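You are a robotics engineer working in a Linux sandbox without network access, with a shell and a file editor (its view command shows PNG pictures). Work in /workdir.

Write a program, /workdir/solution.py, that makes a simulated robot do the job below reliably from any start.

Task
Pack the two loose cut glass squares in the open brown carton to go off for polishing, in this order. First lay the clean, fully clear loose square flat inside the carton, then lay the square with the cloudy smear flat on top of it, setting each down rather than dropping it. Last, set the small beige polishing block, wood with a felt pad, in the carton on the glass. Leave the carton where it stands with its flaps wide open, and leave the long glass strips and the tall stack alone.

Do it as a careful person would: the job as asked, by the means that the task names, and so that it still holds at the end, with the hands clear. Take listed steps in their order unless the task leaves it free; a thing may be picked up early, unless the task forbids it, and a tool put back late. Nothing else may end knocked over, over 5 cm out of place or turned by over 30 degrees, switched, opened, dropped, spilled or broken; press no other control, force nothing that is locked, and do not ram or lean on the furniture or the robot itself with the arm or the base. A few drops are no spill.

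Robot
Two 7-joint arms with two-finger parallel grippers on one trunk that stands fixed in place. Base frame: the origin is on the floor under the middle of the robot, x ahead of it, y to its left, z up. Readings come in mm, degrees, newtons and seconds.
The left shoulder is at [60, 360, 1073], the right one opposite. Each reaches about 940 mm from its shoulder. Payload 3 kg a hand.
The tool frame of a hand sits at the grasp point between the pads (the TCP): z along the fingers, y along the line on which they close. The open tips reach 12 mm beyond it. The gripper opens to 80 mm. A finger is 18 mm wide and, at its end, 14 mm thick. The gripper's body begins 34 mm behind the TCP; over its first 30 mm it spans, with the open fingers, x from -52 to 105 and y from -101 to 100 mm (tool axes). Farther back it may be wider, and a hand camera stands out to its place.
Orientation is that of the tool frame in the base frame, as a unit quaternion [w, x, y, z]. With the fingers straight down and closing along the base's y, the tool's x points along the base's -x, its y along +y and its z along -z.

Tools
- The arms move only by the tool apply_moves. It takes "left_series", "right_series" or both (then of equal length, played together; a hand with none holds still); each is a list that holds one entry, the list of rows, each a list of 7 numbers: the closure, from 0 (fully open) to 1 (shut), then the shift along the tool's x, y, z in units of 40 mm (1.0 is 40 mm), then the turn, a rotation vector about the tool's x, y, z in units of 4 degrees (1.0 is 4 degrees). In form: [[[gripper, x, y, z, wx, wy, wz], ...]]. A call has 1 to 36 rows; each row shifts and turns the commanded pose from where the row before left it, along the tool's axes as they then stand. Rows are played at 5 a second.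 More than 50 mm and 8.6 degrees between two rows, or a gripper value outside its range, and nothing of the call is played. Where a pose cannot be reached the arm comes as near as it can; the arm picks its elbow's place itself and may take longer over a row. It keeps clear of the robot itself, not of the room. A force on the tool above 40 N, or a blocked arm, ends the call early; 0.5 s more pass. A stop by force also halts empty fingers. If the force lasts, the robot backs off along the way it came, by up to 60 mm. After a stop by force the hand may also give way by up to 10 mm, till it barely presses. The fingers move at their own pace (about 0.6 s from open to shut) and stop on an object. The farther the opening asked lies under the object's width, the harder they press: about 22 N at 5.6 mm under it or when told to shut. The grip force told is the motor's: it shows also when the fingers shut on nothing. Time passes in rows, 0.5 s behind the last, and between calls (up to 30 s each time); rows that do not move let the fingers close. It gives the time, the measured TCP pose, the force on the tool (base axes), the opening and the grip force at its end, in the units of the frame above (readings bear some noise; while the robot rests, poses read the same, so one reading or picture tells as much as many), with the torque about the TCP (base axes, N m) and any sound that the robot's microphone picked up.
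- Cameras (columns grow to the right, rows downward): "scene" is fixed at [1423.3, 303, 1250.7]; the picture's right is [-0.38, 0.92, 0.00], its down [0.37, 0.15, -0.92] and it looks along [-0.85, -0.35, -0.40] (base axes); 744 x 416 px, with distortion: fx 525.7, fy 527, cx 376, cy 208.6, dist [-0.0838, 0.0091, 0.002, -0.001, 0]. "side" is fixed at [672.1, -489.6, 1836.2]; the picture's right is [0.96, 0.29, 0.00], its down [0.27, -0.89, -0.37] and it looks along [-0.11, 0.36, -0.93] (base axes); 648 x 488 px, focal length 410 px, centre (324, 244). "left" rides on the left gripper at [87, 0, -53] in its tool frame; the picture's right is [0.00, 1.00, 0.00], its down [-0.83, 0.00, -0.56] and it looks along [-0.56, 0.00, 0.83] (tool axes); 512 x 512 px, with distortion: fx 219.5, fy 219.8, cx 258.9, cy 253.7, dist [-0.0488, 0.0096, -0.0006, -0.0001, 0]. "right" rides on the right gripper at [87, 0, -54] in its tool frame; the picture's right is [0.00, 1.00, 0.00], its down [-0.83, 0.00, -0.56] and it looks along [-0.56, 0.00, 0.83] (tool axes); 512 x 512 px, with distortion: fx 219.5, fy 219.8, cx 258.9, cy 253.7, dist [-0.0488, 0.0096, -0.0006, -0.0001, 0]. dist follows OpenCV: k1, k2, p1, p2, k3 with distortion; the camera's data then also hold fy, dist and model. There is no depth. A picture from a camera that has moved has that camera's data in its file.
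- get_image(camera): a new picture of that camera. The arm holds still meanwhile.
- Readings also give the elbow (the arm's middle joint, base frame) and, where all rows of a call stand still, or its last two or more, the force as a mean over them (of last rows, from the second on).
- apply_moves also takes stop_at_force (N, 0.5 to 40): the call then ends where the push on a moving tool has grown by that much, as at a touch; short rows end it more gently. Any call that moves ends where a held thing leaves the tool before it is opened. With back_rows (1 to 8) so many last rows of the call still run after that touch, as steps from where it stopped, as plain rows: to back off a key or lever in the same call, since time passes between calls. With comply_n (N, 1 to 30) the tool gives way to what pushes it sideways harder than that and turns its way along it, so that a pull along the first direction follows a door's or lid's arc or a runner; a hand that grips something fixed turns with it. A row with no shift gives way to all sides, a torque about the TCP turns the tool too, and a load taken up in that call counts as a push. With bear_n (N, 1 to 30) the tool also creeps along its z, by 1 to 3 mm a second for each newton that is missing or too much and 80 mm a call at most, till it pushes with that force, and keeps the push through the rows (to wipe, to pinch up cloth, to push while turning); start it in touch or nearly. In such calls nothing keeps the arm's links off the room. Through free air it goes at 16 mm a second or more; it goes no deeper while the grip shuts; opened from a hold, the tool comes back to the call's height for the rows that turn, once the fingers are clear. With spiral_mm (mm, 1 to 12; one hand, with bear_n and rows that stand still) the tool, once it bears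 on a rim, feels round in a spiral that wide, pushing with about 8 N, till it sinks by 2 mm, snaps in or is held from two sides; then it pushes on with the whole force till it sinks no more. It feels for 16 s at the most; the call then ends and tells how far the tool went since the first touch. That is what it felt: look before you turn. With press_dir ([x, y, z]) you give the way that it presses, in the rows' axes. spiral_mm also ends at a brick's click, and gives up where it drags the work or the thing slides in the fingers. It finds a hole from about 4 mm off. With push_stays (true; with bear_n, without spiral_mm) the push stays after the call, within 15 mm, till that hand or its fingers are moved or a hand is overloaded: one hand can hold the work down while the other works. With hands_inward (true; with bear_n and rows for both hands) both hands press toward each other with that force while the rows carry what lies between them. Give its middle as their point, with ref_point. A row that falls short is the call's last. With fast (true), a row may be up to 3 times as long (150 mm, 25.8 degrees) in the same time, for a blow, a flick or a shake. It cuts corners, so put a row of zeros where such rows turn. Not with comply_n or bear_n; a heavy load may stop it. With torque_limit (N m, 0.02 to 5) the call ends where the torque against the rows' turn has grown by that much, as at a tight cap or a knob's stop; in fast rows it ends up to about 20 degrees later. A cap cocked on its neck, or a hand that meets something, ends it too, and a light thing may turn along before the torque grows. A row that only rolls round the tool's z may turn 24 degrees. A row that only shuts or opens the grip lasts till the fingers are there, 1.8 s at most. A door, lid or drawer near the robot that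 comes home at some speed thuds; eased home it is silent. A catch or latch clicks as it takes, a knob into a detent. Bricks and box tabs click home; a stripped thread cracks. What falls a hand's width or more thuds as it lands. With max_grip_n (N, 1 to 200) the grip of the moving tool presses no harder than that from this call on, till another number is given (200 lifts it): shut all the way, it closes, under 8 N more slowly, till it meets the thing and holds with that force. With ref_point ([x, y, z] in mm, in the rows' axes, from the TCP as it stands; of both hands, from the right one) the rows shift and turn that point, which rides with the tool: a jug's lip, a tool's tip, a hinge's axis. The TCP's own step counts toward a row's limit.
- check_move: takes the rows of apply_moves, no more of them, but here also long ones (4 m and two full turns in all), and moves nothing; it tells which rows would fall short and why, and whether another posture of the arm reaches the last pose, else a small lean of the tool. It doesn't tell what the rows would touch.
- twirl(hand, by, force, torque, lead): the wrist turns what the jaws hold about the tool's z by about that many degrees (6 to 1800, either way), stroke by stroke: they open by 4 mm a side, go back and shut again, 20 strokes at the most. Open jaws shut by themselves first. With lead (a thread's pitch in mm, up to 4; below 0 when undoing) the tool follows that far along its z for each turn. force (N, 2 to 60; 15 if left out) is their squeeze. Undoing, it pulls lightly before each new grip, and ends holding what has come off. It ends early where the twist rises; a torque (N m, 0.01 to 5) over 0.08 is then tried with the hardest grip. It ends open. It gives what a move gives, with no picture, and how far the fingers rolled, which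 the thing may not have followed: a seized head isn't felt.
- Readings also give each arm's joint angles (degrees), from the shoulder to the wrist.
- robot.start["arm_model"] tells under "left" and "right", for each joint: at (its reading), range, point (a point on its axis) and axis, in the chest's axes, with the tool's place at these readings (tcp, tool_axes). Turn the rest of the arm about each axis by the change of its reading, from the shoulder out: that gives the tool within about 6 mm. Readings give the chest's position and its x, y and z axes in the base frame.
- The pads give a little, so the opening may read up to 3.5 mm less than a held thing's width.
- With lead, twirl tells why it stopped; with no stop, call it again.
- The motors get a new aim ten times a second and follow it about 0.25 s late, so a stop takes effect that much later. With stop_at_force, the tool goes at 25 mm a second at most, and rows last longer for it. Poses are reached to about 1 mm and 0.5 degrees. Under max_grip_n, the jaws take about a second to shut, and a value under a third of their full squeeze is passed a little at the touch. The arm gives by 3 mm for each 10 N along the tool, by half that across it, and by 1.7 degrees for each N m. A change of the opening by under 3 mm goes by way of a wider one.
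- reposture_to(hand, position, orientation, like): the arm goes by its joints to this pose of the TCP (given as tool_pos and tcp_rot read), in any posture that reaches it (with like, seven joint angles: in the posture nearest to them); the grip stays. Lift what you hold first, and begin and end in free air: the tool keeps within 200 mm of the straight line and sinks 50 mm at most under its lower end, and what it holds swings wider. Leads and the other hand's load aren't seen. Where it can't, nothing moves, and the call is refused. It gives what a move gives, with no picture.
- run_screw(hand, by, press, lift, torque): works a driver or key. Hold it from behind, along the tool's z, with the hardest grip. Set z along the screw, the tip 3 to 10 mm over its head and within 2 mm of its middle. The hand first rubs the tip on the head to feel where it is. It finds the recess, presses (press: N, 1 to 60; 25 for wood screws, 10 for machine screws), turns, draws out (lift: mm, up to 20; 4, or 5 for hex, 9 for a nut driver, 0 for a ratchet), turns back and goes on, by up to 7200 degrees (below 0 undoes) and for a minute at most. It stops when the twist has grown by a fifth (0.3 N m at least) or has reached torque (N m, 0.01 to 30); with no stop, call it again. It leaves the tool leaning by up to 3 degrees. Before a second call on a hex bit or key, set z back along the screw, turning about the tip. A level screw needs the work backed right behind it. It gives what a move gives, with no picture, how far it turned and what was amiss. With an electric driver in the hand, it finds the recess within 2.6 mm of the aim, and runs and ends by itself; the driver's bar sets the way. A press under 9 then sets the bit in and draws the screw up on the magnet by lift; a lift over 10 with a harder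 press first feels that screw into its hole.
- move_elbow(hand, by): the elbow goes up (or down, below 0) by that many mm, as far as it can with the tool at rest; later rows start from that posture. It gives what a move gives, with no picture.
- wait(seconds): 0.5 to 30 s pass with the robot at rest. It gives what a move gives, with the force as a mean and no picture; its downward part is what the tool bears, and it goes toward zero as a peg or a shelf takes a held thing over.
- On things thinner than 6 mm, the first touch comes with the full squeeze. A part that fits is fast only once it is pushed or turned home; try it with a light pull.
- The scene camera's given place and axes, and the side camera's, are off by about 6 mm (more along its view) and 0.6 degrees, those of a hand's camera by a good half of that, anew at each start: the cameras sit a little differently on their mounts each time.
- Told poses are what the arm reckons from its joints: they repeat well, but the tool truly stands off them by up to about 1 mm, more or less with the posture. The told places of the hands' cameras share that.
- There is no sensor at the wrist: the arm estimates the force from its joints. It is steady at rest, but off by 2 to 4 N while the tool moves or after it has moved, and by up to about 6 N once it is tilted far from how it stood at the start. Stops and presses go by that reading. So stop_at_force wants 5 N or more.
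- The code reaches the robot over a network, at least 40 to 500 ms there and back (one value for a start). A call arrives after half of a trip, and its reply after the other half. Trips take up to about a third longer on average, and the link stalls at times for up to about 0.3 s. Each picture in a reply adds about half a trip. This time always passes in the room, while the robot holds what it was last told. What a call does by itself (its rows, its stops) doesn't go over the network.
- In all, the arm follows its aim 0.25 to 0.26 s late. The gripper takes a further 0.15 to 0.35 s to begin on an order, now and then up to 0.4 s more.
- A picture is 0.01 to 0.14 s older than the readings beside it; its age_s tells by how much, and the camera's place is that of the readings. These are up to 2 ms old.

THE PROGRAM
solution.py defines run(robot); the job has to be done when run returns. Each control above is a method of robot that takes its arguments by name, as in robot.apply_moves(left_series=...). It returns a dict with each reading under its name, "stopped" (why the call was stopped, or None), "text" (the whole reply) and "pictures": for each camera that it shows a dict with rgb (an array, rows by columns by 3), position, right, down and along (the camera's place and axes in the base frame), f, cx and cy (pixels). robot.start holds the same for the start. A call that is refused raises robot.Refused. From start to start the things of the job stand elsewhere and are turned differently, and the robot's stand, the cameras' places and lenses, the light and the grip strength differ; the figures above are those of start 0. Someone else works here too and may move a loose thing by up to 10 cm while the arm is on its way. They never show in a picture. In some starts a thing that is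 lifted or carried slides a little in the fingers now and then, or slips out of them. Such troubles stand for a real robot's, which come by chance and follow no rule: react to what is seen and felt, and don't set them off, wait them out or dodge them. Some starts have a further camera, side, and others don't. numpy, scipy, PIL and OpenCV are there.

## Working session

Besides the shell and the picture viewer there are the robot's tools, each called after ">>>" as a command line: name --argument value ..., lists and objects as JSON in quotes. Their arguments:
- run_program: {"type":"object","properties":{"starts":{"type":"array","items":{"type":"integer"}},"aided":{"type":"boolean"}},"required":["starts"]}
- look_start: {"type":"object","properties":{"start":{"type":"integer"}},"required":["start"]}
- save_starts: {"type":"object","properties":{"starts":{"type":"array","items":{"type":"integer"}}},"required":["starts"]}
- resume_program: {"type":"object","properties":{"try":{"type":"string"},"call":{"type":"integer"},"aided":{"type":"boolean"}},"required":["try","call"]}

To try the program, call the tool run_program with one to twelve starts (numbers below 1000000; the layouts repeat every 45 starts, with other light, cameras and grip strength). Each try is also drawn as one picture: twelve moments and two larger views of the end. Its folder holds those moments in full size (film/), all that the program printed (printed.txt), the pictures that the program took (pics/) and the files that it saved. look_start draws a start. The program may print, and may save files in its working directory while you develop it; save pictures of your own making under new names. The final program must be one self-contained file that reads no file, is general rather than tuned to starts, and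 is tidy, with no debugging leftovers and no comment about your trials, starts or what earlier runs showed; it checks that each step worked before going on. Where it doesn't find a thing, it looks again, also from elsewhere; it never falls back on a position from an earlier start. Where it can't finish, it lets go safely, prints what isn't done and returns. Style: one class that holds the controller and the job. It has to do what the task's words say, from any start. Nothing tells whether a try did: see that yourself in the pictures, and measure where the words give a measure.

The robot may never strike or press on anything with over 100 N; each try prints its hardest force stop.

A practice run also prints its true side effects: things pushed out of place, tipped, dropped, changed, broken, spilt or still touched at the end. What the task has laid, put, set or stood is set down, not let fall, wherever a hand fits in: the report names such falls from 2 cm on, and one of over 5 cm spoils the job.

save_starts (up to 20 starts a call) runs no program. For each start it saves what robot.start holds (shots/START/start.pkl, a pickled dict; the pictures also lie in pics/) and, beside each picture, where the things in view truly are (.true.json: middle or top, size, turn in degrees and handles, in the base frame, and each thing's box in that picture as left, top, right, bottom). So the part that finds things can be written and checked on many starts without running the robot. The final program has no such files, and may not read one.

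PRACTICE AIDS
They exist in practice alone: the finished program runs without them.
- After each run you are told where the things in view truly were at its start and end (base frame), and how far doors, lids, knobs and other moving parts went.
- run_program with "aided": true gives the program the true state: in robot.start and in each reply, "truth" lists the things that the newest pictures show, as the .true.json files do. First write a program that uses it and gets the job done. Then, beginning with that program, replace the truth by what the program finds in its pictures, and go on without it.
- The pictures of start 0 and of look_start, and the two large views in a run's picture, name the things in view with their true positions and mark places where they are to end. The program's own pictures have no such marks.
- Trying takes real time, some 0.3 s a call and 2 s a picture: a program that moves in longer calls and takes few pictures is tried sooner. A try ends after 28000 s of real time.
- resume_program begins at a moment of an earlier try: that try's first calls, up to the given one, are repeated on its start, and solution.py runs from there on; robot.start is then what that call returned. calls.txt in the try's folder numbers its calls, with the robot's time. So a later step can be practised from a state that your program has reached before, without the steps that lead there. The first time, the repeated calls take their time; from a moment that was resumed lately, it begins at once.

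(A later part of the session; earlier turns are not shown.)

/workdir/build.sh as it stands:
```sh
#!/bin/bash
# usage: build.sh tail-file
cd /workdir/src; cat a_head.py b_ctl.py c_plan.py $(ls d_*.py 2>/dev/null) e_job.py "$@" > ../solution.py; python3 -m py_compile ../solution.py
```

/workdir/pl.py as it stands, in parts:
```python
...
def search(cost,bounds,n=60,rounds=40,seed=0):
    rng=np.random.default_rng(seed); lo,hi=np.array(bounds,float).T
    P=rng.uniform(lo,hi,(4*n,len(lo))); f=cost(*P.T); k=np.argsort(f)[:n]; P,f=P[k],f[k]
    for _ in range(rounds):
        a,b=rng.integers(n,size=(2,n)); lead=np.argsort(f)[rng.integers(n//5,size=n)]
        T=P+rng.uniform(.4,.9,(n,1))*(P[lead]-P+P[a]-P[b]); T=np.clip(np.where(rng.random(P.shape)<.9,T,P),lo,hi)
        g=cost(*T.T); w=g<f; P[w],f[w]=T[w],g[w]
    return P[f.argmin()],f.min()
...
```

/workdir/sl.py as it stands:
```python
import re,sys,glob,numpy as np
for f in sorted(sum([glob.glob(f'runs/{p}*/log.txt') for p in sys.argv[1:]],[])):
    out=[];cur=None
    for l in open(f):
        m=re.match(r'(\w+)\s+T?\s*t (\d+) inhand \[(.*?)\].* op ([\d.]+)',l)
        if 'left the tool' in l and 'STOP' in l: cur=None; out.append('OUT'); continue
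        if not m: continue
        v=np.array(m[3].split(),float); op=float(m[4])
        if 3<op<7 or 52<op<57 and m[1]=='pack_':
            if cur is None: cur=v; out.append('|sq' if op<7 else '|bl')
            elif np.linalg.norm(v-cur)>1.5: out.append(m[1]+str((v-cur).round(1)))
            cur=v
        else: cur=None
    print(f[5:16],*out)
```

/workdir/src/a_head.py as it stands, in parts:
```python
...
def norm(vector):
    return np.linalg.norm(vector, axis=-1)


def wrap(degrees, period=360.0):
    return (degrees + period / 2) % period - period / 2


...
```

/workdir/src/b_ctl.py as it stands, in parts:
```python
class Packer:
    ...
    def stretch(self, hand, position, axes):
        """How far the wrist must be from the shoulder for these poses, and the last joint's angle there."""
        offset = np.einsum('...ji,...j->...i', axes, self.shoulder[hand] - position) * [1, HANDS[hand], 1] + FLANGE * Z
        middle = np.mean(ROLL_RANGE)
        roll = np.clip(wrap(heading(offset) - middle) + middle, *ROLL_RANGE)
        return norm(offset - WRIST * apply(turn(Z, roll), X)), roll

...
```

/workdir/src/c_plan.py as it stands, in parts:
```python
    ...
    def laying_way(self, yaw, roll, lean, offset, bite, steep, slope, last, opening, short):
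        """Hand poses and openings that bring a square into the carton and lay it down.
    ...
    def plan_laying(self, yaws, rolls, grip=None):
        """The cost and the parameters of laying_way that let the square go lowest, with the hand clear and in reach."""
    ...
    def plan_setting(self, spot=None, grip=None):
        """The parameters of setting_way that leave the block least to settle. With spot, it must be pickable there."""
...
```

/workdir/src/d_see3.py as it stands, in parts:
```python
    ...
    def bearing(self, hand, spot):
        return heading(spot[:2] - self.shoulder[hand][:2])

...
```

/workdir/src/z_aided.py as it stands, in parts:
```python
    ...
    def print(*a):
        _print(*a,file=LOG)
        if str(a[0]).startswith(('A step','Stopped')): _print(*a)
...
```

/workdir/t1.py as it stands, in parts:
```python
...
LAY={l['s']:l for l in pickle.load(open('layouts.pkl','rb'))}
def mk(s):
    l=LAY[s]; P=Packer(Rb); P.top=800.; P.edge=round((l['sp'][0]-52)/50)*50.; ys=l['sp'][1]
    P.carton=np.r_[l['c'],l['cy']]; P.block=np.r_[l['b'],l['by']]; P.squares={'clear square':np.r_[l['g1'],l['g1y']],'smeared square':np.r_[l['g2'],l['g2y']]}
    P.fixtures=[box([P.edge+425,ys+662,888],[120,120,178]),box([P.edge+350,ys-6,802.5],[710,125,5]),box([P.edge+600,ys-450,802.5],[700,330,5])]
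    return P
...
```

>>> run_program --starts '[64,70,73,74,75,76,77,78,79,53,55,50]' --aided true

```text
start 64: the program ran to its end; ended at 352 s after 136 calls; force stops 0; side effects: none; picture: runs/030_start64/film.png
truly, at the start (base frame, mm): single glass square middle [547.0, -351.0, 802.0], turned 176.0 degrees; small carton top [812.0, 297.0, 804.0], turned -176.0 degrees; smeared glass square middle [523.0, -535.0, 802.0], turned 47.0 degrees; felt polishing block middle [691.0, 448.0, 815.0], turned 120.0 degrees; carton back flap middle [819.0, 201.0, 886.0], turned to 150.0 degrees (shut 0.0, open 150.0); small carton middle [812.0, 297.0, 835.0], turned -176.0 degrees; carton front flap middle [805.0, 393.0, 886.0], turned to 150.0 degrees (shut 0.0, open 150.0); first square of the left glass strip middle [756.0, -388.0, 802.0], turned -90.0 degrees; second square of the single glass strip middle [611.0, -49.0, 802.0], turned -91.0 degrees; third square of the single glass strip middle [720.0, -51.0, 802.0], turned -91.0 degrees; first square of the middle glass strip middle [756.0, -498.0, 802.0], turned -90.0 degrees; first square of the single glass strip middle [502.0, -47.0, 802.0], turned -91.0 degrees; fourth square of the single glass strip middle [829.0, -52.0, 802.0], turned -91.0 degrees; second square of the left glass strip middle [865.0, -388.0, 802.0], turned -90.0 degrees; first square of the right glass strip middle [757.0, -608.0, 802.0], turned -90.0 degrees; second square of the middle glass strip middle [865.0, -497.0, 802.0], turned -90.0 degrees
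truly, at the end (base frame, mm): single glass square middle [829.0, 296.0, 806.0], turned -176.0 degrees; small carton top [813.0, 297.0, 804.0], turned -176.0 degrees; smeared glass square middle [829.0, 298.0, 811.0], turned 94.0 degrees; felt polishing block middle [816.0, 297.0, 829.0], turned 94.0 degrees; carton back flap middle [820.0, 201.0, 886.0], turned to 150.0 degrees (shut 0.0, open 150.0); first square of the single glass strip middle [502.0, -47.0, 802.0], turned -91.0 degrees; first square of the middle glass strip middle [756.0, -498.0, 802.0], turned -90.0 degrees; first square of the right glass strip middle [757.0, -608.0, 802.0], turned -90.0 degrees; second square of the single glass strip middle [611.0, -49.0, 802.0], turned -91.0 degrees; first square of the left glass strip middle [756.0, -388.0, 802.0], turned -90.0 degrees; carton front flap middle [806.0, 393.0, 886.0], turned to 150.0 degrees (shut 0.0, open 150.0); small carton middle [813.0, 297.0, 835.0], turned -176.0 degrees; third square of the single glass strip middle [720.0, -51.0, 802.0], turned -91.0 degrees
truly, parts that move: carton back flap turns from 0 (shut) to 150 (open) degrees: 150 at the start, 150 to 150 on the way, 150 at the end; carton front flap turns from 0 (shut) to 150 (open) degrees: 150 at the start, 150 to 150 on the way, 150 at the end

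start 70: the program ran to its end; ended at 291 s after 127 calls; force stops 0; side effects: none; picture: runs/030_start70/film.png
truly, at the start (base frame, mm): single glass square middle [498.0, -273.0, 802.0], turned -173.0 degrees; small carton top [622.0, 236.0, 804.0], turned 110.0 degrees; smeared glass square middle [587.0, -542.0, 802.0], turned 113.0 degrees; felt polishing block middle [865.0, 532.0, 815.0], turned -134.0 degrees; carton back flap middle [531.0, 204.0, 886.0], turned to 150.0 degrees (shut 0.0, open 150.0); carton front flap middle [713.0, 268.0, 886.0], turned to 150.0 degrees (shut 0.0, open 150.0); small carton middle [622.0, 236.0, 835.0], turned 110.0 degrees; first square of the left glass strip middle [756.0, -338.0, 802.0], turned -90.0 degrees; second square of the single glass strip middle [611.0, 1.0, 802.0], turned -91.0 degrees; first square of the single glass strip middle [502.0, 3.0, 802.0], turned -91.0 degrees; third square of the single glass strip middle [720.0, -1.0, 802.0], turned -91.0 degrees; first square of the middle glass strip middle [756.0, -448.0, 802.0], turned -90.0 degrees; second square of the left glass strip middle [865.0, -338.0, 802.0], turned -90.0 degrees
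truly, at the end (base frame, mm): single glass square middle [615.0, 251.0, 806.0], turned -70.0 degrees; small carton top [622.0, 236.0, 804.0], turned 110.0 degrees; smeared glass square middle [615.0, 250.0, 811.0], turned -160.0 degrees; felt polishing block middle [613.0, 241.0, 829.0], turned 20.0 degrees; carton back flap middle [531.0, 204.0, 886.0], turned to 150.0 degrees (shut 0.0, open 150.0); small carton middle [622.0, 236.0, 835.0], turned 110.0 degrees; carton front flap middle [712.0, 269.0, 886.0], turned to 150.0 degrees (shut 0.0, open 150.0); first square of the single glass strip middle [502.0, 3.0, 802.0], turned -91.0 degrees; second square of the single glass strip middle [611.0, 1.0, 802.0], turned -91.0 degrees; first square of the right glass strip middle [757.0, -558.0, 802.0], turned -90.0 degrees; first square of the middle glass strip middle [756.0, -448.0, 802.0], turned -90.0 degrees; third square of the single glass strip middle [720.0, -1.0, 802.0], turned -91.0 degrees; first square of the left glass strip middle [756.0, -338.0, 802.0], turned -90.0 degrees; first square of the short glass strip middle [774.0, -701.0, 802.0], turned -91.0 degrees
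truly, parts that move: carton back flap turns from 0 (shut) to 150 (open) degrees: 150 at the start, 150 to 150 on the way, 150 at the end; carton front flap turns from 0 (shut) to 150 (open) degrees: 150 at the start, 150 to 150 on the way, 150 at the end

start 73: the program ran to its end; ended at 269 s after 121 calls; force stops 0; side effects: none; picture: runs/030_start73/film.png
truly, at the start (base frame, mm): single glass square middle [574.0, -168.0, 802.0], turned -143.0 degrees; small carton top [884.0, 208.0, 804.0], turned -51.0 degrees; smeared glass square middle [665.0, -370.0, 802.0], turned 23.0 degrees; felt polishing block middle [827.0, 604.0, 815.0], turned -9.0 degrees; carton front flap middle [809.0, 147.0, 886.0], turned to 150.0 degrees (shut 0.0, open 150.0); first square of the left glass strip middle [806.0, -288.0, 802.0], turned -90.0 degrees; first square of the single glass strip middle [553.0, 53.0, 802.0], turned -91.0 degrees; second square of the single glass strip middle [661.0, 51.0, 802.0], turned -91.0 degrees; first square of the middle glass strip middle [806.0, -398.0, 802.0], turned -90.0 degrees; small carton middle [884.0, 208.0, 835.0], turned -51.0 degrees; third square of the single glass strip middle [770.0, 49.0, 802.0], turned -91.0 degrees; carton back flap middle [959.0, 268.0, 886.0], turned to 150.0 degrees (shut 0.0, open 150.0); second square of the left glass strip middle [915.0, -288.0, 802.0], turned -90.0 degrees; first square of the right glass strip middle [807.0, -508.0, 802.0], turned -90.0 degrees; second square of the middle glass strip middle [915.0, -397.0, 802.0], turned -90.0 degrees
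truly, at the end (base frame, mm): single glass square middle [895.0, 195.0, 806.0], turned -141.0 degrees; small carton top [885.0, 207.0, 804.0], turned -51.0 degrees; smeared glass square middle [896.0, 196.0, 811.0], turned -51.0 degrees; felt polishing block middle [888.0, 212.0, 829.0], turned 23.0 degrees; first square of the single glass strip middle [553.0, 53.0, 802.0], turned -91.0 degrees; second square of the single glass strip middle [661.0, 51.0, 802.0], turned -91.0 degrees; carton front flap middle [810.0, 146.0, 886.0], turned to 150.0 degrees (shut 0.0, open 150.0); first square of the right glass strip middle [807.0, -508.0, 802.0], turned -90.0 degrees; third square of the single glass strip middle [770.0, 49.0, 802.0], turned -91.0 degrees; first square of the middle glass strip middle [806.0, -398.0, 802.0], turned -90.0 degrees
truly, parts that move: carton front flap turns from 0 (shut) to 150 (open) degrees: 150 at the start, 150 to 150 on the way, 150 at the end; carton back flap turns from 0 (shut) to 150 (open) degrees: 150 at the start, 150 to 150 on the way, 150 at the end

start 74: the program ran to its end; ended at 277 s after 129 calls; force stops 0; side effects: none; picture: runs/030_start74/film.png
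truly, at the start (base frame, mm): single glass square middle [741.0, -160.0, 802.0], turned -36.0 degrees; small carton top [689.0, 197.0, 804.0], turned -144.0 degrees; smeared glass square middle [516.0, -492.0, 802.0], turned -143.0 degrees; felt polishing block middle [804.0, 393.0, 815.0], turned 84.0 degrees; carton front flap middle [633.0, 275.0, 886.0], turned to 150.0 degrees (shut 0.0, open 150.0); first square of the single glass strip middle [502.0, 3.0, 802.0], turned -91.0 degrees; small carton middle [689.0, 197.0, 835.0], turned -144.0 degrees; carton back flap middle [746.0, 119.0, 886.0], turned to 150.0 degrees (shut 0.0, open 150.0); second square of the single glass strip middle [611.0, 1.0, 802.0], turned -91.0 degrees; first square of the left glass strip middle [756.0, -338.0, 802.0], turned -90.0 degrees; first square of the middle glass strip middle [756.0, -448.0, 802.0], turned -90.0 degrees; third square of the single glass strip middle [720.0, -1.0, 802.0], turned -91.0 degrees; second square of the left glass strip middle [865.0, -338.0, 802.0], turned -90.0 degrees; first square of the right glass strip middle [757.0, -558.0, 802.0], turned -90.0 degrees; second square of the middle glass strip middle [865.0, -447.0, 802.0], turned -90.0 degrees
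truly, at the end (base frame, mm): single glass square middle [704.0, 205.0, 806.0], turned 36.0 degrees; small carton top [690.0, 198.0, 804.0], turned -144.0 degrees; smeared glass square middle [703.0, 206.0, 811.0], turned -144.0 degrees; felt polishing block middle [694.0, 200.0, 829.0], turned 123.0 degrees; carton front flap middle [634.0, 276.0, 886.0], turned to 150.0 degrees (shut 0.0, open 150.0); small carton middle [690.0, 198.0, 835.0], turned -144.0 degrees; carton back flap middle [746.0, 119.0, 886.0], turned to 150.0 degrees (shut 0.0, open 150.0); first square of the single glass strip middle [502.0, 3.0, 802.0], turned -91.0 degrees; second square of the single glass strip middle [611.0, 1.0, 802.0], turned -91.0 degrees; first square of the right glass strip middle [757.0, -558.0, 802.0], turned -90.0 degrees; first square of the middle glass strip middle [756.0, -448.0, 802.0], turned -90.0 degrees; third square of the single glass strip middle [720.0, -1.0, 802.0], turned -91.0 degrees; first square of the left glass strip middle [756.0, -338.0, 802.0], turned -90.0 degrees; first square of the short glass strip middle [774.0, -701.0, 802.0], turned -91.0 degrees
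truly, parts that move: carton front flap turns from 0 (shut) to 150 (open) degrees: 150 at the start, 150 to 150 on the way, 150 at the end; carton back flap turns from 0 (shut) to 150 (open) degrees: 150 at the start, 150 to 150 on the way, 150 at the end

start 75: the program ran to its end; ended at 271 s after 120 calls; force stops 0; side effects: none; picture: runs/030_start75/film.png
truly, at the start (base frame, mm): single glass square middle [625.0, -215.0, 802.0], turned 132.0 degrees; small carton top [949.0, 108.0, 804.0], turned 32.0 degrees; smeared glass square middle [610.0, -465.0, 802.0], turned 62.0 degrees; felt polishing block middle [865.0, 409.0, 815.0], turned -40.0 degrees; second square of the single glass strip middle [661.0, -49.0, 802.0], turned -91.0 degrees; first square of the single glass strip middle [552.0, -47.0, 802.0], turned -91.0 degrees; third square of the single glass strip middle [770.0, -51.0, 802.0], turned -91.0 degrees; first square of the left glass strip middle [806.0, -388.0, 802.0], turned -90.0 degrees; carton back flap middle [898.0, 189.0, 886.0], turned to 150.0 degrees (shut 0.0, open 150.0); fourth square of the single glass strip middle [879.0, -52.0, 802.0], turned -91.0 degrees; first square of the middle glass strip middle [806.0, -498.0, 802.0], turned -90.0 degrees; second square of the left glass strip middle [915.0, -388.0, 802.0], turned -90.0 degrees
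truly, at the end (base frame, mm): single glass square middle [965.0, 116.0, 806.0], turned 120.0 degrees; small carton top [951.0, 109.0, 804.0], turned 31.0 degrees; smeared glass square middle [964.0, 115.0, 811.0], turned 120.0 degrees; felt polishing block middle [933.0, 109.0, 829.0], turned -6.0 degrees; first square of the single glass strip middle [552.0, -47.0, 802.0], turned -91.0 degrees; second square of the single glass strip middle [661.0, -49.0, 802.0], turned -91.0 degrees; first square of the middle glass strip middle [806.0, -498.0, 802.0], turned -90.0 degrees; first square of the right glass strip middle [807.0, -608.0, 802.0], turned -90.0 degrees; first square of the left glass strip middle [806.0, -388.0, 802.0], turned -90.0 degrees
truly, parts that move: carton back flap turns from 0 (shut) to 150 (open) degrees: 150 at the start, 150 to 150 on the way, 150 at the end; carton front flap turns from 0 (shut) to 150 (open) degrees: 150 at the start, 150 to 150 on the way, 150 at the end

start 76: the program ran to its end; ended at 316 s after 128 calls; force stops 0; side effects: none; picture: runs/030_start76/film.png
truly, at the start (base frame, mm): single glass square middle [598.0, -144.0, 802.0], turned -32.0 degrees; small carton top [583.0, 396.0, 804.0], turned -2.0 degrees; smeared glass square middle [551.0, -442.0, 802.0], turned 163.0 degrees; felt polishing block middle [844.0, 576.0, 815.0], turned -13.0 degrees; carton front flap middle [580.0, 300.0, 886.0], turned to 150.0 degrees (shut 0.0, open 150.0); small carton middle [583.0, 396.0, 835.0], turned -2.0 degrees; carton back flap middle [586.0, 492.0, 886.0], turned to 150.0 degrees (shut 0.0, open 150.0); first square of the single glass strip middle [503.0, 53.0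, 802.0], turned -91.0 degrees; second square of the single glass strip middle [611.0, 51.0, 802.0], turned -91.0 degrees; first square of the left glass strip middle [756.0, -288.0, 802.0], turned -90.0 degrees; third square of the single glass strip middle [720.0, 49.0, 802.0], turned -91.0 degrees; first square of the middle glass strip middle [756.0, -398.0, 802.0], turned -90.0 degrees
truly, at the end (base frame, mm): single glass square middle [600.0, 395.0, 806.0], turned -2.0 degrees; small carton top [585.0, 396.0, 804.0], turned -2.0 degrees; smeared glass square middle [601.0, 394.0, 811.0], turned 178.0 degrees; felt polishing block middle [592.0, 392.0, 829.0], turned -118.0 degrees; carton front flap middle [581.0, 300.0, 886.0], turned to 150.0 degrees (shut 0.0, open 150.0); first square of the single glass strip middle [503.0, 53.0, 802.0], turned -91.0 degrees; small carton middle [585.0, 396.0, 835.0], turned -2.0 degrees; second square of the single glass strip middle [611.0, 51.0, 802.0], turned -91.0 degrees; carton back flap middle [588.0, 492.0, 886.0], turned to 150.0 degrees (shut 0.0, open 150.0); first square of the right glass strip middle [757.0, -508.0, 802.0], turned -90.0 degrees; third square of the single glass strip middle [720.0, 49.0, 802.0], turned -91.0 degrees; first square of the middle glass strip middle [756.0, -398.0, 802.0], turned -90.0 degrees; first square of the short glass strip middle [774.0, -651.0, 802.0], turned -91.0 degrees
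truly, parts that move: carton front flap turns from 0 (shut) to 150 (open) degrees: 150 at the start, 150 to 150 on the way, 150 at the end; carton back flap turns from 0 (shut) to 150 (open) degrees: 150 at the start, 150 to 150 on the way, 150 at the end

start 77: the program ran to its end; ended at 324 s after 128 calls; force stops 0; side effects: none; picture: runs/030_start77/film.png
truly, at the start (base frame, mm): single glass square middle [669.0, -166.0, 802.0], turned 136.0 degrees; small carton top [724.0, 372.0, 804.0], turned 86.0 degrees; smeared glass square middle [582.0, -383.0, 802.0], turned 76.0 degrees; felt polishing block middle [875.0, 388.0, 815.0], turned -127.0 degrees; first square of the single glass strip middle [502.0, 3.0, 802.0], turned -91.0 degrees; second square of the single glass strip middle [611.0, 1.0, 802.0], turned -91.0 degrees; carton back flap middle [628.0, 378.0, 886.0], turned to 150.0 degrees (shut 0.0, open 150.0); third square of the single glass strip middle [720.0, -1.0, 802.0], turned -91.0 degrees; first square of the left glass strip middle [756.0, -338.0, 802.0], turned -90.0 degrees; fourth square of the single glass strip middle [829.0, -2.0, 802.0], turned -91.0 degrees; first square of the middle glass strip middle [756.0, -448.0, 802.0], turned -90.0 degrees; small carton middle [724.0, 372.0, 835.0], turned 86.0 degrees; second square of the left glass strip middle [865.0, -338.0, 802.0], turned -90.0 degrees
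truly, at the end (base frame, mm): single glass square middle [726.0, 389.0, 806.0], turned -94.0 degrees; small carton top [724.0, 373.0, 804.0], turned 86.0 degrees; smeared glass square middle [725.0, 388.0, 811.0], turned 176.0 degrees; felt polishing block middle [733.0, 378.0, 829.0], turned -4.0 degrees; carton back flap middle [628.0, 379.0, 886.0], turned to 150.0 degrees (shut 0.0, open 150.0); first square of the single glass strip middle [502.0, 3.0, 802.0], turned -91.0 degrees; second square of the single glass strip middle [611.0, 1.0, 802.0], turned -91.0 degrees; small carton middle [724.0, 373.0, 835.0], turned 86.0 degrees; first square of the right glass strip middle [757.0, -558.0, 802.0], turned -90.0 degrees; first square of the middle glass strip middle [756.0, -448.0, 802.0], turned -90.0 degrees; carton front flap middle [821.0, 367.0, 886.0], turned to 150.0 degrees (shut 0.0, open 150.0); third square of the single glass strip middle [720.0, -1.0, 802.0], turned -91.0 degrees; first square of the left glass strip middle [756.0, -338.0, 802.0], turned -90.0 degrees; first square of the short glass strip middle [774.0, -701.0, 802.0], turned -91.0 degrees
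truly, parts that move: carton back flap turns from 0 (shut) to 150 (open) degrees: 150 at the start, 150 to 150 on the way, 150 at the end; carton front flap turns from 0 (shut) to 150 (open) degrees: 150 at the start, 150 to 150 on the way, 150 at the end

start 78: the program ran to its end; ended at 322 s after 129 calls; force stops 0; side effects: none; picture: runs/030_start78/film.png
truly, at the start (base frame, mm): single glass square middle [754.0, -185.0, 802.0], turned 121.0 degrees; small carton top [944.0, 169.0, 804.0], turned -80.0 degrees; smeared glass square middle [595.0, -409.0, 802.0], turned -116.0 degrees; felt polishing block middle [763.0, 182.0, 815.0], turned -78.0 degrees; first square of the single glass strip middle [552.0, -47.0, 802.0], turned -91.0 degrees; second square of the single glass strip middle [661.0, -49.0, 802.0], turned -91.0 degrees; carton front flap middle [849.0, 152.0, 886.0], turned to 150.0 degrees (shut 0.0, open 150.0); first square of the left glass strip middle [806.0, -388.0, 802.0], turned -90.0 degrees; first square of the middle glass strip middle [806.0, -498.0, 802.0], turned -90.0 degrees; third square of the single glass strip middle [770.0, -51.0, 802.0], turned -91.0 degrees
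truly, at the end (base frame, mm): single glass square middle [947.0, 152.0, 806.0], turned 101.0 degrees; small carton top [943.0, 167.0, 804.0], turned -79.0 degrees; smeared glass square middle [947.0, 153.0, 811.0], turned -169.0 degrees; felt polishing block middle [936.0, 174.0, 829.0], turned -17.0 degrees; first square of the single glass strip middle [552.0, -47.0, 802.0], turned -91.0 degrees; carton front flap middle [849.0, 149.0, 886.0], turned to 150.0 degrees (shut 0.0, open 150.0); second square of the single glass strip middle [661.0, -49.0, 802.0], turned -91.0 degrees; first square of the middle glass strip middle [806.0, -498.0, 802.0], turned -90.0 degrees; first square of the right glass strip middle [807.0, -608.0, 802.0], turned -90.0 degrees; first square of the left glass strip middle [806.0, -388.0, 802.0], turned -90.0 degrees
truly, parts that move: carton front flap turns from 0 (shut) to 150 (open) degrees: 150 at the start, 150 to 150 on the way, 150 at the end; carton back flap turns from 0 (shut) to 150 (open) degrees: 150 at the start, 150 to 150 on the way, 150 at the end

start 79: the program ran to its end; ended at 407 s after 135 calls; force stops 0; side effects: none; picture: runs/030_start79/film.png
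truly, at the start (base frame, mm): single glass square middle [698.0, -204.0, 802.0], turned -162.0 degrees; small carton top [855.0, 216.0, 804.0], turned 15.0 degrees; smeared glass square middle [717.0, -367.0, 802.0], turned 161.0 degrees; felt polishing block middle [870.0, 493.0, 815.0], turned -82.0 degrees; first square of the single glass strip middle [602.0, 3.0, 802.0], turned -91.0 degrees; second square of the single glass strip middle [711.0, 1.0, 802.0], turned -91.0 degrees; carton back flap middle [831.0, 309.0, 886.0], turned to 150.0 degrees (shut 0.0, open 150.0); third square of the single glass strip middle [820.0, -1.0, 802.0], turned -91.0 degrees
truly, at the end (base frame, mm): single glass square middle [872.0, 219.0, 806.0], turned -166.0 degrees; small carton top [856.0, 216.0, 804.0], turned 15.0 degrees; smeared glass square middle [871.0, 221.0, 811.0], turned -166.0 degrees; felt polishing block middle [851.0, 222.0, 829.0], turned 104.0 degrees; first square of the single glass strip middle [602.0, 3.0, 802.0], turned -91.0 degrees; carton back flap middle [832.0, 310.0, 886.0], turned to 150.0 degrees (shut 0.0, open 150.0); second square of the single glass strip middle [711.0, 1.0, 802.0], turned -91.0 degrees; carton front flap middle [881.0, 123.0, 886.0], turned to 150.0 degrees (shut 0.0, open 150.0); small carton middle [856.0, 216.0, 835.0], turned 15.0 degrees
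truly, parts that move: carton back flap turns from 0 (shut) to 150 (open) degrees: 150 at the start, 150 to 150 on the way, 150 at the end; carton front flap turns from 0 (shut) to 150 (open) degrees: 150 at the start, 150 to 150 on the way, 150 at the end

start 53: the program ran to its end; ended at 293 s after 126 calls; force stops 0; side effects: none; picture: runs/030_start53/film.png
truly, at the start (base frame, mm): single glass square middle [581.0, -121.0, 802.0], turned 83.0 degrees; small carton top [664.0, 236.0, 804.0], turned 101.0 degrees; smeared glass square middle [573.0, -466.0, 802.0], turned 127.0 degrees; felt polishing block middle [779.0, 520.0, 815.0], turned -164.0 degrees; carton back flap middle [569.0, 218.0, 886.0], turned to 150.0 degrees (shut 0.0, open 150.0); small carton middle [664.0, 236.0, 835.0], turned 101.0 degrees; carton front flap middle [759.0, 254.0, 886.0], turned to 150.0 degrees (shut 0.0, open 150.0); second square of the single glass strip middle [611.0, 1.0, 802.0], turned -91.0 degrees; first square of the single glass strip middle [502.0, 3.0, 802.0], turned -91.0 degrees; third square of the single glass strip middle [720.0, -1.0, 802.0], turned -91.0 degrees; first square of the left glass strip middle [756.0, -338.0, 802.0], turned -90.0 degrees; fourth square of the single glass strip middle [829.0, -2.0, 802.0], turned -91.0 degrees
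truly, at the end (base frame, mm): single glass square middle [662.0, 252.0, 806.0], turned -169.0 degrees; small carton top [664.0, 237.0, 804.0], turned 101.0 degrees; smeared glass square middle [663.0, 253.0, 811.0], turned -79.0 degrees; felt polishing block middle [671.0, 244.0, 829.0], turned -164.0 degrees; carton back flap middle [569.0, 219.0, 886.0], turned to 150.0 degrees (shut 0.0, open 150.0); small carton middle [664.0, 237.0, 835.0], turned 101.0 degrees; carton front flap middle [758.0, 255.0, 886.0], turned to 150.0 degrees (shut 0.0, open 150.0); first square of the single glass strip middle [502.0, 3.0, 802.0], turned -91.0 degrees; second square of the single glass strip middle [611.0, 1.0, 802.0], turned -91.0 degrees; first square of the right glass strip middle [757.0, -558.0, 802.0], turned -90.0 degrees; first square of the middle glass strip middle [756.0, -448.0, 802.0], turned -90.0 degrees; third square of the single glass strip middle [720.0, -1.0, 802.0], turned -91.0 degrees; first square of the left glass strip middle [756.0, -338.0, 802.0], turned -90.0 degrees; first square of the short glass strip middle [774.0, -701.0, 802.0], turned -91.0 degrees
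truly, parts that move: carton back flap turns from 0 (shut) to 150 (open) degrees: 150 at the start, 150 to 150 on the way, 150 at the end; carton front flap turns from 0 (shut) to 150 (open) degrees: 150 at the start, 150 to 150 on the way, 150 at the end

start 55: the program ran to its end; ended at 266 s after 120 calls; force stops 0; side effects: none; picture: runs/030_start55/film.png
truly, at the start (base frame, mm): single glass square middle [557.0, -218.0, 802.0], turned -111.0 degrees; small carton top [608.0, 188.0, 804.0], turned -102.0 degrees; smeared glass square middle [624.0, -438.0, 802.0], turned 111.0 degrees; felt polishing block middle [701.0, 362.0, 815.0], turned -103.0 degrees; carton back flap middle [702.0, 169.0, 886.0], turned to 150.0 degrees (shut 0.0, open 150.0); carton front flap middle [514.0, 207.0, 886.0], turned to 150.0 degrees (shut 0.0, open 150.0); small carton middle [608.0, 188.0, 835.0], turned -102.0 degrees; second square of the single glass strip middle [611.0, -49.0, 802.0], turned -91.0 degrees; first square of the single glass strip middle [502.0, -47.0, 802.0], turned -91.0 degrees; third square of the single glass strip middle [720.0, -51.0, 802.0], turned -91.0 degrees; fourth square of the single glass strip middle [829.0, -52.0, 802.0], turned -91.0 degrees; first square of the left glass strip middle [756.0, -388.0, 802.0], turned -90.0 degrees
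truly, at the end (base frame, mm): single glass square middle [613.0, 203.0, 806.0], turned -11.0 degrees; small carton top [608.0, 188.0, 804.0], turned -102.0 degrees; smeared glass square middle [612.0, 203.0, 811.0], turned 168.0 degrees; felt polishing block middle [612.0, 195.0, 829.0], turned 170.0 degrees; carton front flap middle [514.0, 208.0, 886.0], turned to 150.0 degrees (shut 0.0, open 150.0); small carton middle [608.0, 188.0, 835.0], turned -102.0 degrees; carton back flap middle [702.0, 169.0, 886.0], turned to 150.0 degrees (shut 0.0, open 150.0); first square of the middle glass strip middle [756.0, -498.0, 802.0], turned -90.0 degrees; first square of the single glass strip middle [502.0, -47.0, 802.0], turned -91.0 degrees; first square of the right glass strip middle [757.0, -608.0, 802.0], turned -90.0 degrees; second square of the single glass strip middle [611.0, -49.0, 802.0], turned -91.0 degrees; first square of the left glass strip middle [756.0, -388.0, 802.0], turned -90.0 degrees; third square of the single glass strip middle [720.0, -51.0, 802.0], turned -91.0 degrees
truly, parts that move: carton back flap turns from 0 (shut) to 150 (open) degrees: 150 at the start, 150 to 150 on the way, 150 at the end; carton front flap turns from 0 (shut) to 150 (open) degrees: 150 at the start, 150 to 150 on the way, 150 at the end

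start 50: the program ran to its end; ended at 289 s after 120 calls; force stops 0; side effects: none; picture: runs/030_start50/film.png
truly, at the start (base frame, mm): single glass square middle [687.0, -226.0, 802.0], turned 111.0 degrees; small carton top [571.0, 246.0, 804.0], turned 52.0 degrees; smeared glass square middle [549.0, -465.0, 802.0], turned -85.0 degrees; felt polishing block middle [768.0, 417.0, 815.0], turned 28.0 degrees; carton back flap middle [495.0, 305.0, 886.0], turned to 150.0 degrees (shut 0.0, open 150.0); carton front flap middle [647.0, 187.0, 886.0], turned to 150.0 degrees (shut 0.0, open 150.0); small carton middle [571.0, 246.0, 835.0], turned 52.0 degrees; first square of the single glass strip middle [502.0, -47.0, 802.0], turned -91.0 degrees; second square of the single glass strip middle [611.0, -49.0, 802.0], turned -91.0 degrees; first square of the left glass strip middle [756.0, -388.0, 802.0], turned -90.0 degrees; third square of the single glass strip middle [720.0, -51.0, 802.0], turned -91.0 degrees
truly, at the end (base frame, mm): single glass square middle [582.0, 257.0, 806.0], turned 142.0 degrees; small carton top [572.0, 246.0, 804.0], turned 52.0 degrees; smeared glass square middle [581.0, 258.0, 811.0], turned -38.0 degrees; felt polishing block middle [577.0, 254.0, 829.0], turned -38.0 degrees; carton back flap middle [495.0, 305.0, 886.0], turned to 150.0 degrees (shut 0.0, open 150.0); carton front flap middle [648.0, 188.0, 886.0], turned to 150.0 degrees (shut 0.0, open 150.0); small carton middle [572.0, 246.0, 835.0], turned 52.0 degrees; first square of the single glass strip middle [502.0, -47.0, 802.0], turned -91.0 degrees; first square of the middle glass strip middle [756.0, -498.0, 802.0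], turned -90.0 degrees; first square of the right glass strip middle [757.0, -608.0, 802.0], turned -90.0 degrees; second square of the single glass strip middle [611.0, -49.0, 802.0], turned -91.0 degrees; first square of the left glass strip middle [756.0, -388.0, 802.0], turned -90.0 degrees; third square of the single glass strip middle [720.0, -51.0, 802.0], turned -91.0 degrees
truly, parts that move: carton back flap turns from 0 (shut) to 150 (open) degrees: 150 at the start, 150 to 150 on the way, 150 at the end; carton front flap turns from 0 (shut) to 150 (open) degrees: 150 at the start, 150 to 150 on the way, 150 at the end
```

```bash
cd /workdir && cp -r src src_old3 && cat > lg.py <<'E'
import re,sys,glob,numpy as np
for f in sorted(sum([glob.glob(f'runs/{p}*/log.txt') for p in sys.argv[1:]],[])):
    L=open(f).read().split('\n'); out=[]
    low=[l for l in L if l.startswith('lower')]
    tl=[re.search(r'tilt (\d+)',l)[1] for l in low]
    pk=[l for l in L if l.startswith('pack_') and re.search(r'op 5[3-6]',l)]
    bl=re.search(r'tilt \d+ \[.*?\]',pk[-1])[0] if pk else ''
    print(f[5:-8],'tilts',tl,'block',bl,'slides',sum(l.startswith('touch plan') for l in L),'bslides',sum('drag z 84' in l or 'drag z 83' in l or 'drag z 85' in l for l in L),'plans',[l.split()[1] for l in L if l.startswith('plan')][::3],'set',[l.split()[1] for l in L if l.startswith('setting')][-1:], 'griperr %.1f'%max([np.abs(np.array(re.search(r'centre err \[(.*?)\]',l)[1].split(),float)).max() for l in L if l.startswith('grip')]+[0]))
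    for l in L:
        if re.search('SHORT|STOP|sound|A step|out of reach',l): print('      ',l[:170])
E
python3 lg.py 030; python3 sl.py 030
```

```text
030_start50 tilts ['56', '25', '0', '56', '24', '0'] block tilt 4 [814.0, 850.0] slides 4 bslides 0 plans ['27.4', '25.8'] set ['5.6'] griperr 2.3
030_start53 tilts ['57', '24', '0', '56', '24', '0'] block tilt 7 [814.0, 854.0] slides 4 bslides 0 plans ['27.5', '25.9'] set ['6.3'] griperr 2.1
030_start55 tilts ['57', '26', '0', '57', '24', '0'] block tilt 4 [814.0, 850.0] slides 4 bslides 0 plans ['27.4', '25.8'] set ['5.5'] griperr 1.6
030_start64 tilts ['56', '25', '0', '57', '24', '0'] block tilt 4 [814.0, 851.0] slides 5 bslides 1 plans ['27.4', '25.8'] set ['5.7'] griperr 2.3
030_start70 tilts ['57', '25', '0', '55', '24', '0'] block tilt 4 [814.0, 849.0] slides 5 bslides 0 plans ['27.6', '26.2'] set ['5.8'] griperr 1.6
030_start73 tilts ['53', '25', '0', '49', '24', '0'] block tilt 7 [814.0, 855.0] slides 4 bslides 0 plans ['28.4', '26.8'] set ['12.2'] griperr 1.4
          SHORT pack_square left [873.8 221.4 988.9] [875.2 221.7 986.2] [-32.1, 62.6, 58.8, 76.0, -32.7, 34.1, -124.2]
          SHORT pack_square left [872.7 223.  991.5] [876.  221.9 989.8] [-34.1, 64.9, 62.1, 76.6, -37.2, 33.0, -122.3]
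030_start74 tilts ['57', '25', '0', '56', '24', '0'] block tilt 4 [814.0, 850.0] slides 5 bslides 0 plans ['27.4', '25.8'] set ['5.6'] griperr 1.4
030_start75 tilts ['48', '31', '0', '44', '25', '0'] block tilt 34 [812.0, 893.0] slides 4 bslides 0 plans ['52.1', '41.2'] set ['56.7'] griperr 3.8
030_start76 tilts ['57', '0', '0', '57', '25', '0'] block tilt 7 [814.0, 855.0] slides 4 bslides 1 plans ['27.4', '25.8'] set ['6.1'] griperr 1.9
          SHORT pack_square left [573.7 395.3 999.6] [572.1 396.4 997. ] [40.9, -9.4, -48.9, 152.9, -14.6, 0.2, -87.3]
030_start77 tilts ['54', '24', '0', '57', '25', '0'] block tilt 4 [814.0, 851.0] slides 4 bslides 1 plans ['27.4', '25.8'] set ['5.3'] griperr 1.5
030_start78 tilts ['52', '30', '0', '48', '26', '0'] block tilt 27 [814.0, 883.0] slides 4 bslides 1 plans ['39.6', '33.1'] set ['28.0'] griperr 1.1
030_start79 tilts ['57', '26', '0', '57', '24', '0'] block tilt 4 [814.0, 851.0] slides 4 bslides 1 plans ['27.5', '25.9'] set ['7.2'] griperr 1.2
030_start50 |sq |sq |bl
030_start53 |sq |sq stand[-0.8 -0.4 -1.3] |bl
030_start55 |sq |sq |bl
030_start64 |sq |sq |bl
030_start70 |sq |sq |bl
030_start73 |sq |sq |bl
030_start74 |sq |sq |bl
030_start75 |sq |sq stand[-1.3 -0.4 -1.2] |bl
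030_start76 |sq |sq pack_[ 1.2  1.  -0.1] |bl pack_[ 1.2 -1.5 -0.1]
030_start77 |sq |sq |bl
030_start78 |sq |sq |bl
030_start79 |sq |sq |bl
```

```bash
cd /workdir && sed -n 5,45p runs/030_start76/log.txt | cut -c1-200; grep -n "setting" runs/030_start75/log.txt runs/030_start78/log.txt runs/030_start73/log.txt
```

```text
plan 27.4 [-2.   0.   0.4 -0.6 14.  68.2 64.  26.1 45.8  0. ]
square clear square [ 597.5 -144.    58.3] err [-0.5  0.   0.3] expected [ 597.3 -144.    58.5] # 10
touch plan [ 597.5 -144.    58.3] [ 530.  -183.    79.6] yaw 29 pitch 14 st 545
   touch z 818.6 [0.8, 0.4, -1.7]
   there [ 1.3  2.9  3.9 13.6] [-0.1  0.2  0.7] # 11
   drag z 818.5 [0.7, 3.1, 12.4]
square clear square [ 533.7 -180.7   81.6] err [-0.3  0.3 -0.4] expected [ 532.5 -181.3   58.3] # 12
touch plan [ 533.7 -180.7   81.6] [ 467.  -180.7   81.6] yaw -0 pitch 14 st 473
   touch z 818.5 [-0.6, 1.0, -2.4]
   there [ 1.4  7.4 10.8 15. ] [ 0.2  0.6 -0.4] # 13
   drag z 818.7 [6.2, -0.4, 5.9]
square clear square [ 468.6 -180.4   82.2] err [-0.4  0.6  0.2] expected [ 467.8 -181.1   81.6] # 14
pack_   t 85 inhand [-0.8 -0.8 41.7] yaw -8.0 tilt 0 [820.0, 826.0] carton [ 0.7  0.4 -0. ] op 4.8 st 509
pack_   t 87 inhand [-0.6 -0.3 42.2] yaw -8.0 tilt 22 [826.0, 872.0] carton [ 0.7  0.4 -0. ] op 4.8 st 493
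grip [ 1.2  0.5 13.9] centre err [-0.9 -0.8] misfit 62201.4 # 15
plan 27.3 [-2.   0.   1.2  0.5 13.9 68.2 64.  26.1 45.1  0. ]
pack_   t 93 inhand [-0.2  0.3 41.2] yaw -3.0 tilt 56 [921.0, 1015.0] carton [ 0.7  0.4 -0. ] op 4.8 st 330
   fit carton carton_in 0.18 [-0.7 -1.5  0.1] # 16
grip [ 1.4  0.3 13.8] centre err [-1.4 -0.5] misfit 73213.4 # 16
plan 27.4 [-2.   0.   1.4  0.3 13.8 68.1 64.  26.1 45.6  0. ]
stand   t 95 inhand [ 0.3  1.2 41. ] yaw -1.0 tilt 56 [885.0, 979.0] carton [ 0.7  0.4 -0. ] op 4.8 st 326
stand   t 98 inhand [ 0.1  0.9 40.3] yaw 0.0 tilt 68 [835.0, 939.0] carton [ 0.7  0.4 -0. ] op 4.8 st 387
grip [ 0.4  0.3 13.1] centre err [-0.7  1.1] misfit 99885.1 # 17
stand   t 100 inhand [-0.2  1.1 40. ] yaw -3.0 tilt 68 [811.0, 915.0] carton [ 0.7  0.4 -0. ] op 4.8 st 390
stand   t 102 inhand [-0.4  1.9 40.4] yaw -3.0 tilt 68 [805.0, 909.0] carton [ 1.7  0.4 -0. ] op 4.8 st 398
lower   t 104 inhand [ 0.1 -9.7 41.7] yaw -2.0 tilt 57 [804.0, 898.0] carton [ 1.7  0.4 -0. ] op 46.0 st 399
lower   t 110 inhand [-0.2 -0.6 72. ] yaw -2.0 tilt 0 [804.0, 809.0] carton [ 2.7  0.4 -0. ] op 45.8 st 347
lower   t 112 inhand [ 0.4 -1.1 81.9] yaw -2.0 tilt 0 [804.0, 809.0] carton [ 2.7  0.4 -0. ] op 45.8 st 341
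withd   t 113 inhand [  0.2  -0.5 111.4] yaw -2.0 tilt 0 [804.0, 809.0] carton [ 2.7  0.4 -0. ] op 45.8 st 326
withd   t 115 inhand [  0.3 -34.9 204. ] yaw -2.0 tilt 0 [804.0, 809.0] carton [ 2.7  0.4 -0. ] op 45.8 st 327
   fit carton carton_in 0.30 [-1.3 -1.1 -0.3] # 18
PACKED clear square True [0, [804.0, 809.0]]
plan 25.8 [-2.3  0.  -0.1  0.  14.  68.2 63.9 24.6 45.   0.1]
square smeared square [ 550.7 -441.5   73.3] err [-0.3  0.5  0.3] expected [ 550.6 -441.6   73.2] # 19
touch plan [ 550.7 -441.5   73.3] [ 530.  -244.8   80.1] yaw -71 pitch 14 st 440
   touch z 818.6 [0.3, 1.4, -1.7]
   there [ 0.7  4.3 13.7 14.8] [-0.4  0.1  0.5] # 20
   drag z 818.5 [2.4, -1.0, 10.2]
square smeared square [ 531.4 -246.2   81. ] err [-0.6  0.8 -0. ] expected [ 528.9 -243.9   73.3] # 21
touch plan [ 531.4 -246.2   81. ] [ 466.7 -246.2   81. ] yaw 0 pitch 14 st 454
   touch z 818.7 [-0.8, 0.6, -1.2]
runs/030_start75/log.txt:69:setting 55.9 None [-22.    1.   16.1 -18.    3.2 117.2  32.   -9.6   1.1  -1.5]
runs/030_start75/log.txt:71:setting 56.7 [866.  408.  -39.6] [  8.6   1.  -11.7 -16.7  11.  319.6 -32.   11.9  -0.1  -0.1]
runs/030_start78/log.txt:69:setting 27.7 None [ 32.    7.8  49.8  -9.3   1.2 254.8 -26.4   3.6 -13.4  -0.3]
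runs/030_start78/log.txt:71:setting 37.8 [764.2 181.4 -78.1] [ 32.    6.3  49.8  -8.7   0.2 245.  -26.2   0.4  -2.4   3. ]
runs/030_start78/log.txt:76:setting 28.0 [745.  189.1 -77.7] [ 32.    8.   50.   -7.1  -2.  242.9 -27.    1.6  -2.6   0.3]
runs/030_start73/log.txt:71:setting 9.4 None [  8.6   7.9  18.9  -3.1   0.9 252.   -8.5   0.1 -10.3  10.9]
runs/030_start73/log.txt:73:setting 12.2 [827.  602.5  -9.4] [ 13.4   8.   16.9  -3.8   4.  253.8  -7.3   0.   -1.9   1.1]
```

```bash
cd /workdir && ./build.sh z_none.py && python3 - <<'E'
from t1 import *
a=[]
for s,l in LAY.items():
    P=mk(s); b=P.bearing('left',P.carton); a.append((round(norm(P.carton[:2]-P.shoulder['left'][:2])),s,P.edge,(P.carton[:2]-[P.edge,l['sp'][1]]).round(),round(wrap(P.carton[2]-b,180)),(P.block[:2]-[P.edge,l['sp'][1]]).round(),round(norm(P.block[:2]-P.shoulder['left'][:2]))))
for x in sorted(a,key=lambda x:-x[0]): print(*x)
E
cat > t5.py <<'E'
from t1 import *
P=mk(30); P.block=np.array([600,600,0.]); P.fixtures=P.fixtures[1:]
for d in (860,890,910,925,940,955):
    out=[]
    for rel in range(-90,90,15):
        P.carton=np.r_[P.shoulder['left'][:2]+d*np.array([np.cos(-.25),np.sin(-.25)]),rel-14.3]
        c,pl=P.plan_laying([P.carton[2],P.carton[2]+180],(0,180)); p,R,g=P.laying_way(**pl); st,q=P.stretch('left',p,R)
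        P.end=pl['yaw']-P.carton[2]
        c2,s=P.plan_setting()
        out.append('%3.0f/%3.0f'%(c,c2))
    print(d,*out,flush=True)
E
time python3 t5.py
```

```text
924 30 500.0 [449. 155.] 48 [365. 456.] 806
908 14 500.0 [466. 243.] -14 [385. 399.] 830
904 33 500.0 [444. 216.] -68 [263. 229.] 725
893 26 500.0 [446. 248.] 78 [288. 288.] 731
877 21 500.0 [429. 241.] 55 [208. 341.] 648
875 11 500.0 [431. 388.] -49 [216. 488.] 680
869 23 550.0 [347. 174.] 10 [317. 482.] 810
846 3 500.0 [389. 237.] 2 [359. 383.] 799
845 20 550.0 [347. 240.] 47 [414. 417.] 906
841 9 450.0 [436. 196.] 20 [293. 499.] 698
840 0 500.0 [363. 160.] 53 [234. 334.] 678
838 28 500.0 [384. 155.] -41 [327. 551.] 805
809 1 550.0 [319. 286.] -21 [112. 287.] 602
808 34 550.0 [305. 213.] 25 [320. 490.] 821
797 12 550.0 [307. 348.] 28 [127. 464.] 626
797 17 500.0 [355. 408.] 40 [128. 264.] 575
787 4 500.0 [346. 311.] -26 [147. 490.] 602
761 24 500.0 [286. 180.] 37 [391. 378.] 831
759 16 450.0 [367. 302.] -6 [165. 495.] 572
755 19 450.0 [362. 344.] 9 [241. 495.] 637
733 27 500.0 [292. 315.] -37 [211. 513.] 669
687 13 500.0 [241. 264.] 36 [117. 487.] 572
664 32 450.0 [274. 369.] 85 [425. 385.] 815
663 18 500.0 [217. 216.] 90 [275. 451.] 729
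658 7 550.0 [149. 200.] -19 [195. 402.] 686
650 29 450.0 [239. 194.] 51 [354. 390.] 745
642 22 550.0 [124. 169.] 45 [207. 329.] 697
639 6 450.0 [218. 161.] -8 [178. 376.] 568
621 15 500.0 [170. 239.] 90 [168. 552.] 638
616 8 450.0 [214. 233.] -67 [329. 517.] 736
611 2 500.0 [157. 177.] -35 [359. 314.] 799
575 25 450.0 [172. 233.] -58 [415. 529.] 823
574 10 450.0 [158. 235.] -85 [251. 409.] 641
524 31 450.0 [133. 343.] -6 [394. 523.] 813
523 5 450.0 [121. 293.] 65 [318. 464.] 710
860  31/ 15  30/ 14  30/ 15  29/ 14  29/ 13  29/ 15  28/ 18  29/ 19  30/ 18  31/ 15  31/ 14  31/ 15
890  38/ 21  34/ 21  33/ 20  32/ 20  32/ 21  32/ 23  32/ 23  33/ 23  35/ 23  34/ 21  34/ 20  36/ 21
910  46/ 32  43/ 35  41/ 32  37/ 28  36/ 28  36/ 26  37/ 25  41/ 25  38/ 30  40/ 28  42/ 32  44/ 32
925  66/ 58  56/ 54  52/ 57  46/ 51  40/ 41  41/ 31  53/ 30  57/ 32  46/ 41  55/ 51  54/ 58  57/ 56
940 104/ 90  93/ 90  92/ 82  80/ 75  71/ 66  74/ 66  95/ 51  93/ 71  82/ 66  86/ 76  91/ 81  94/ 90
955 148/104 138/112 136/101 123/ 88 115/ 74 120/ 73 139/ 73 137/ 72 116/ 72 115/ 88 131/104 136/108
real	6m16.626s
user	6m16.119s
sys	0m0.640s
```

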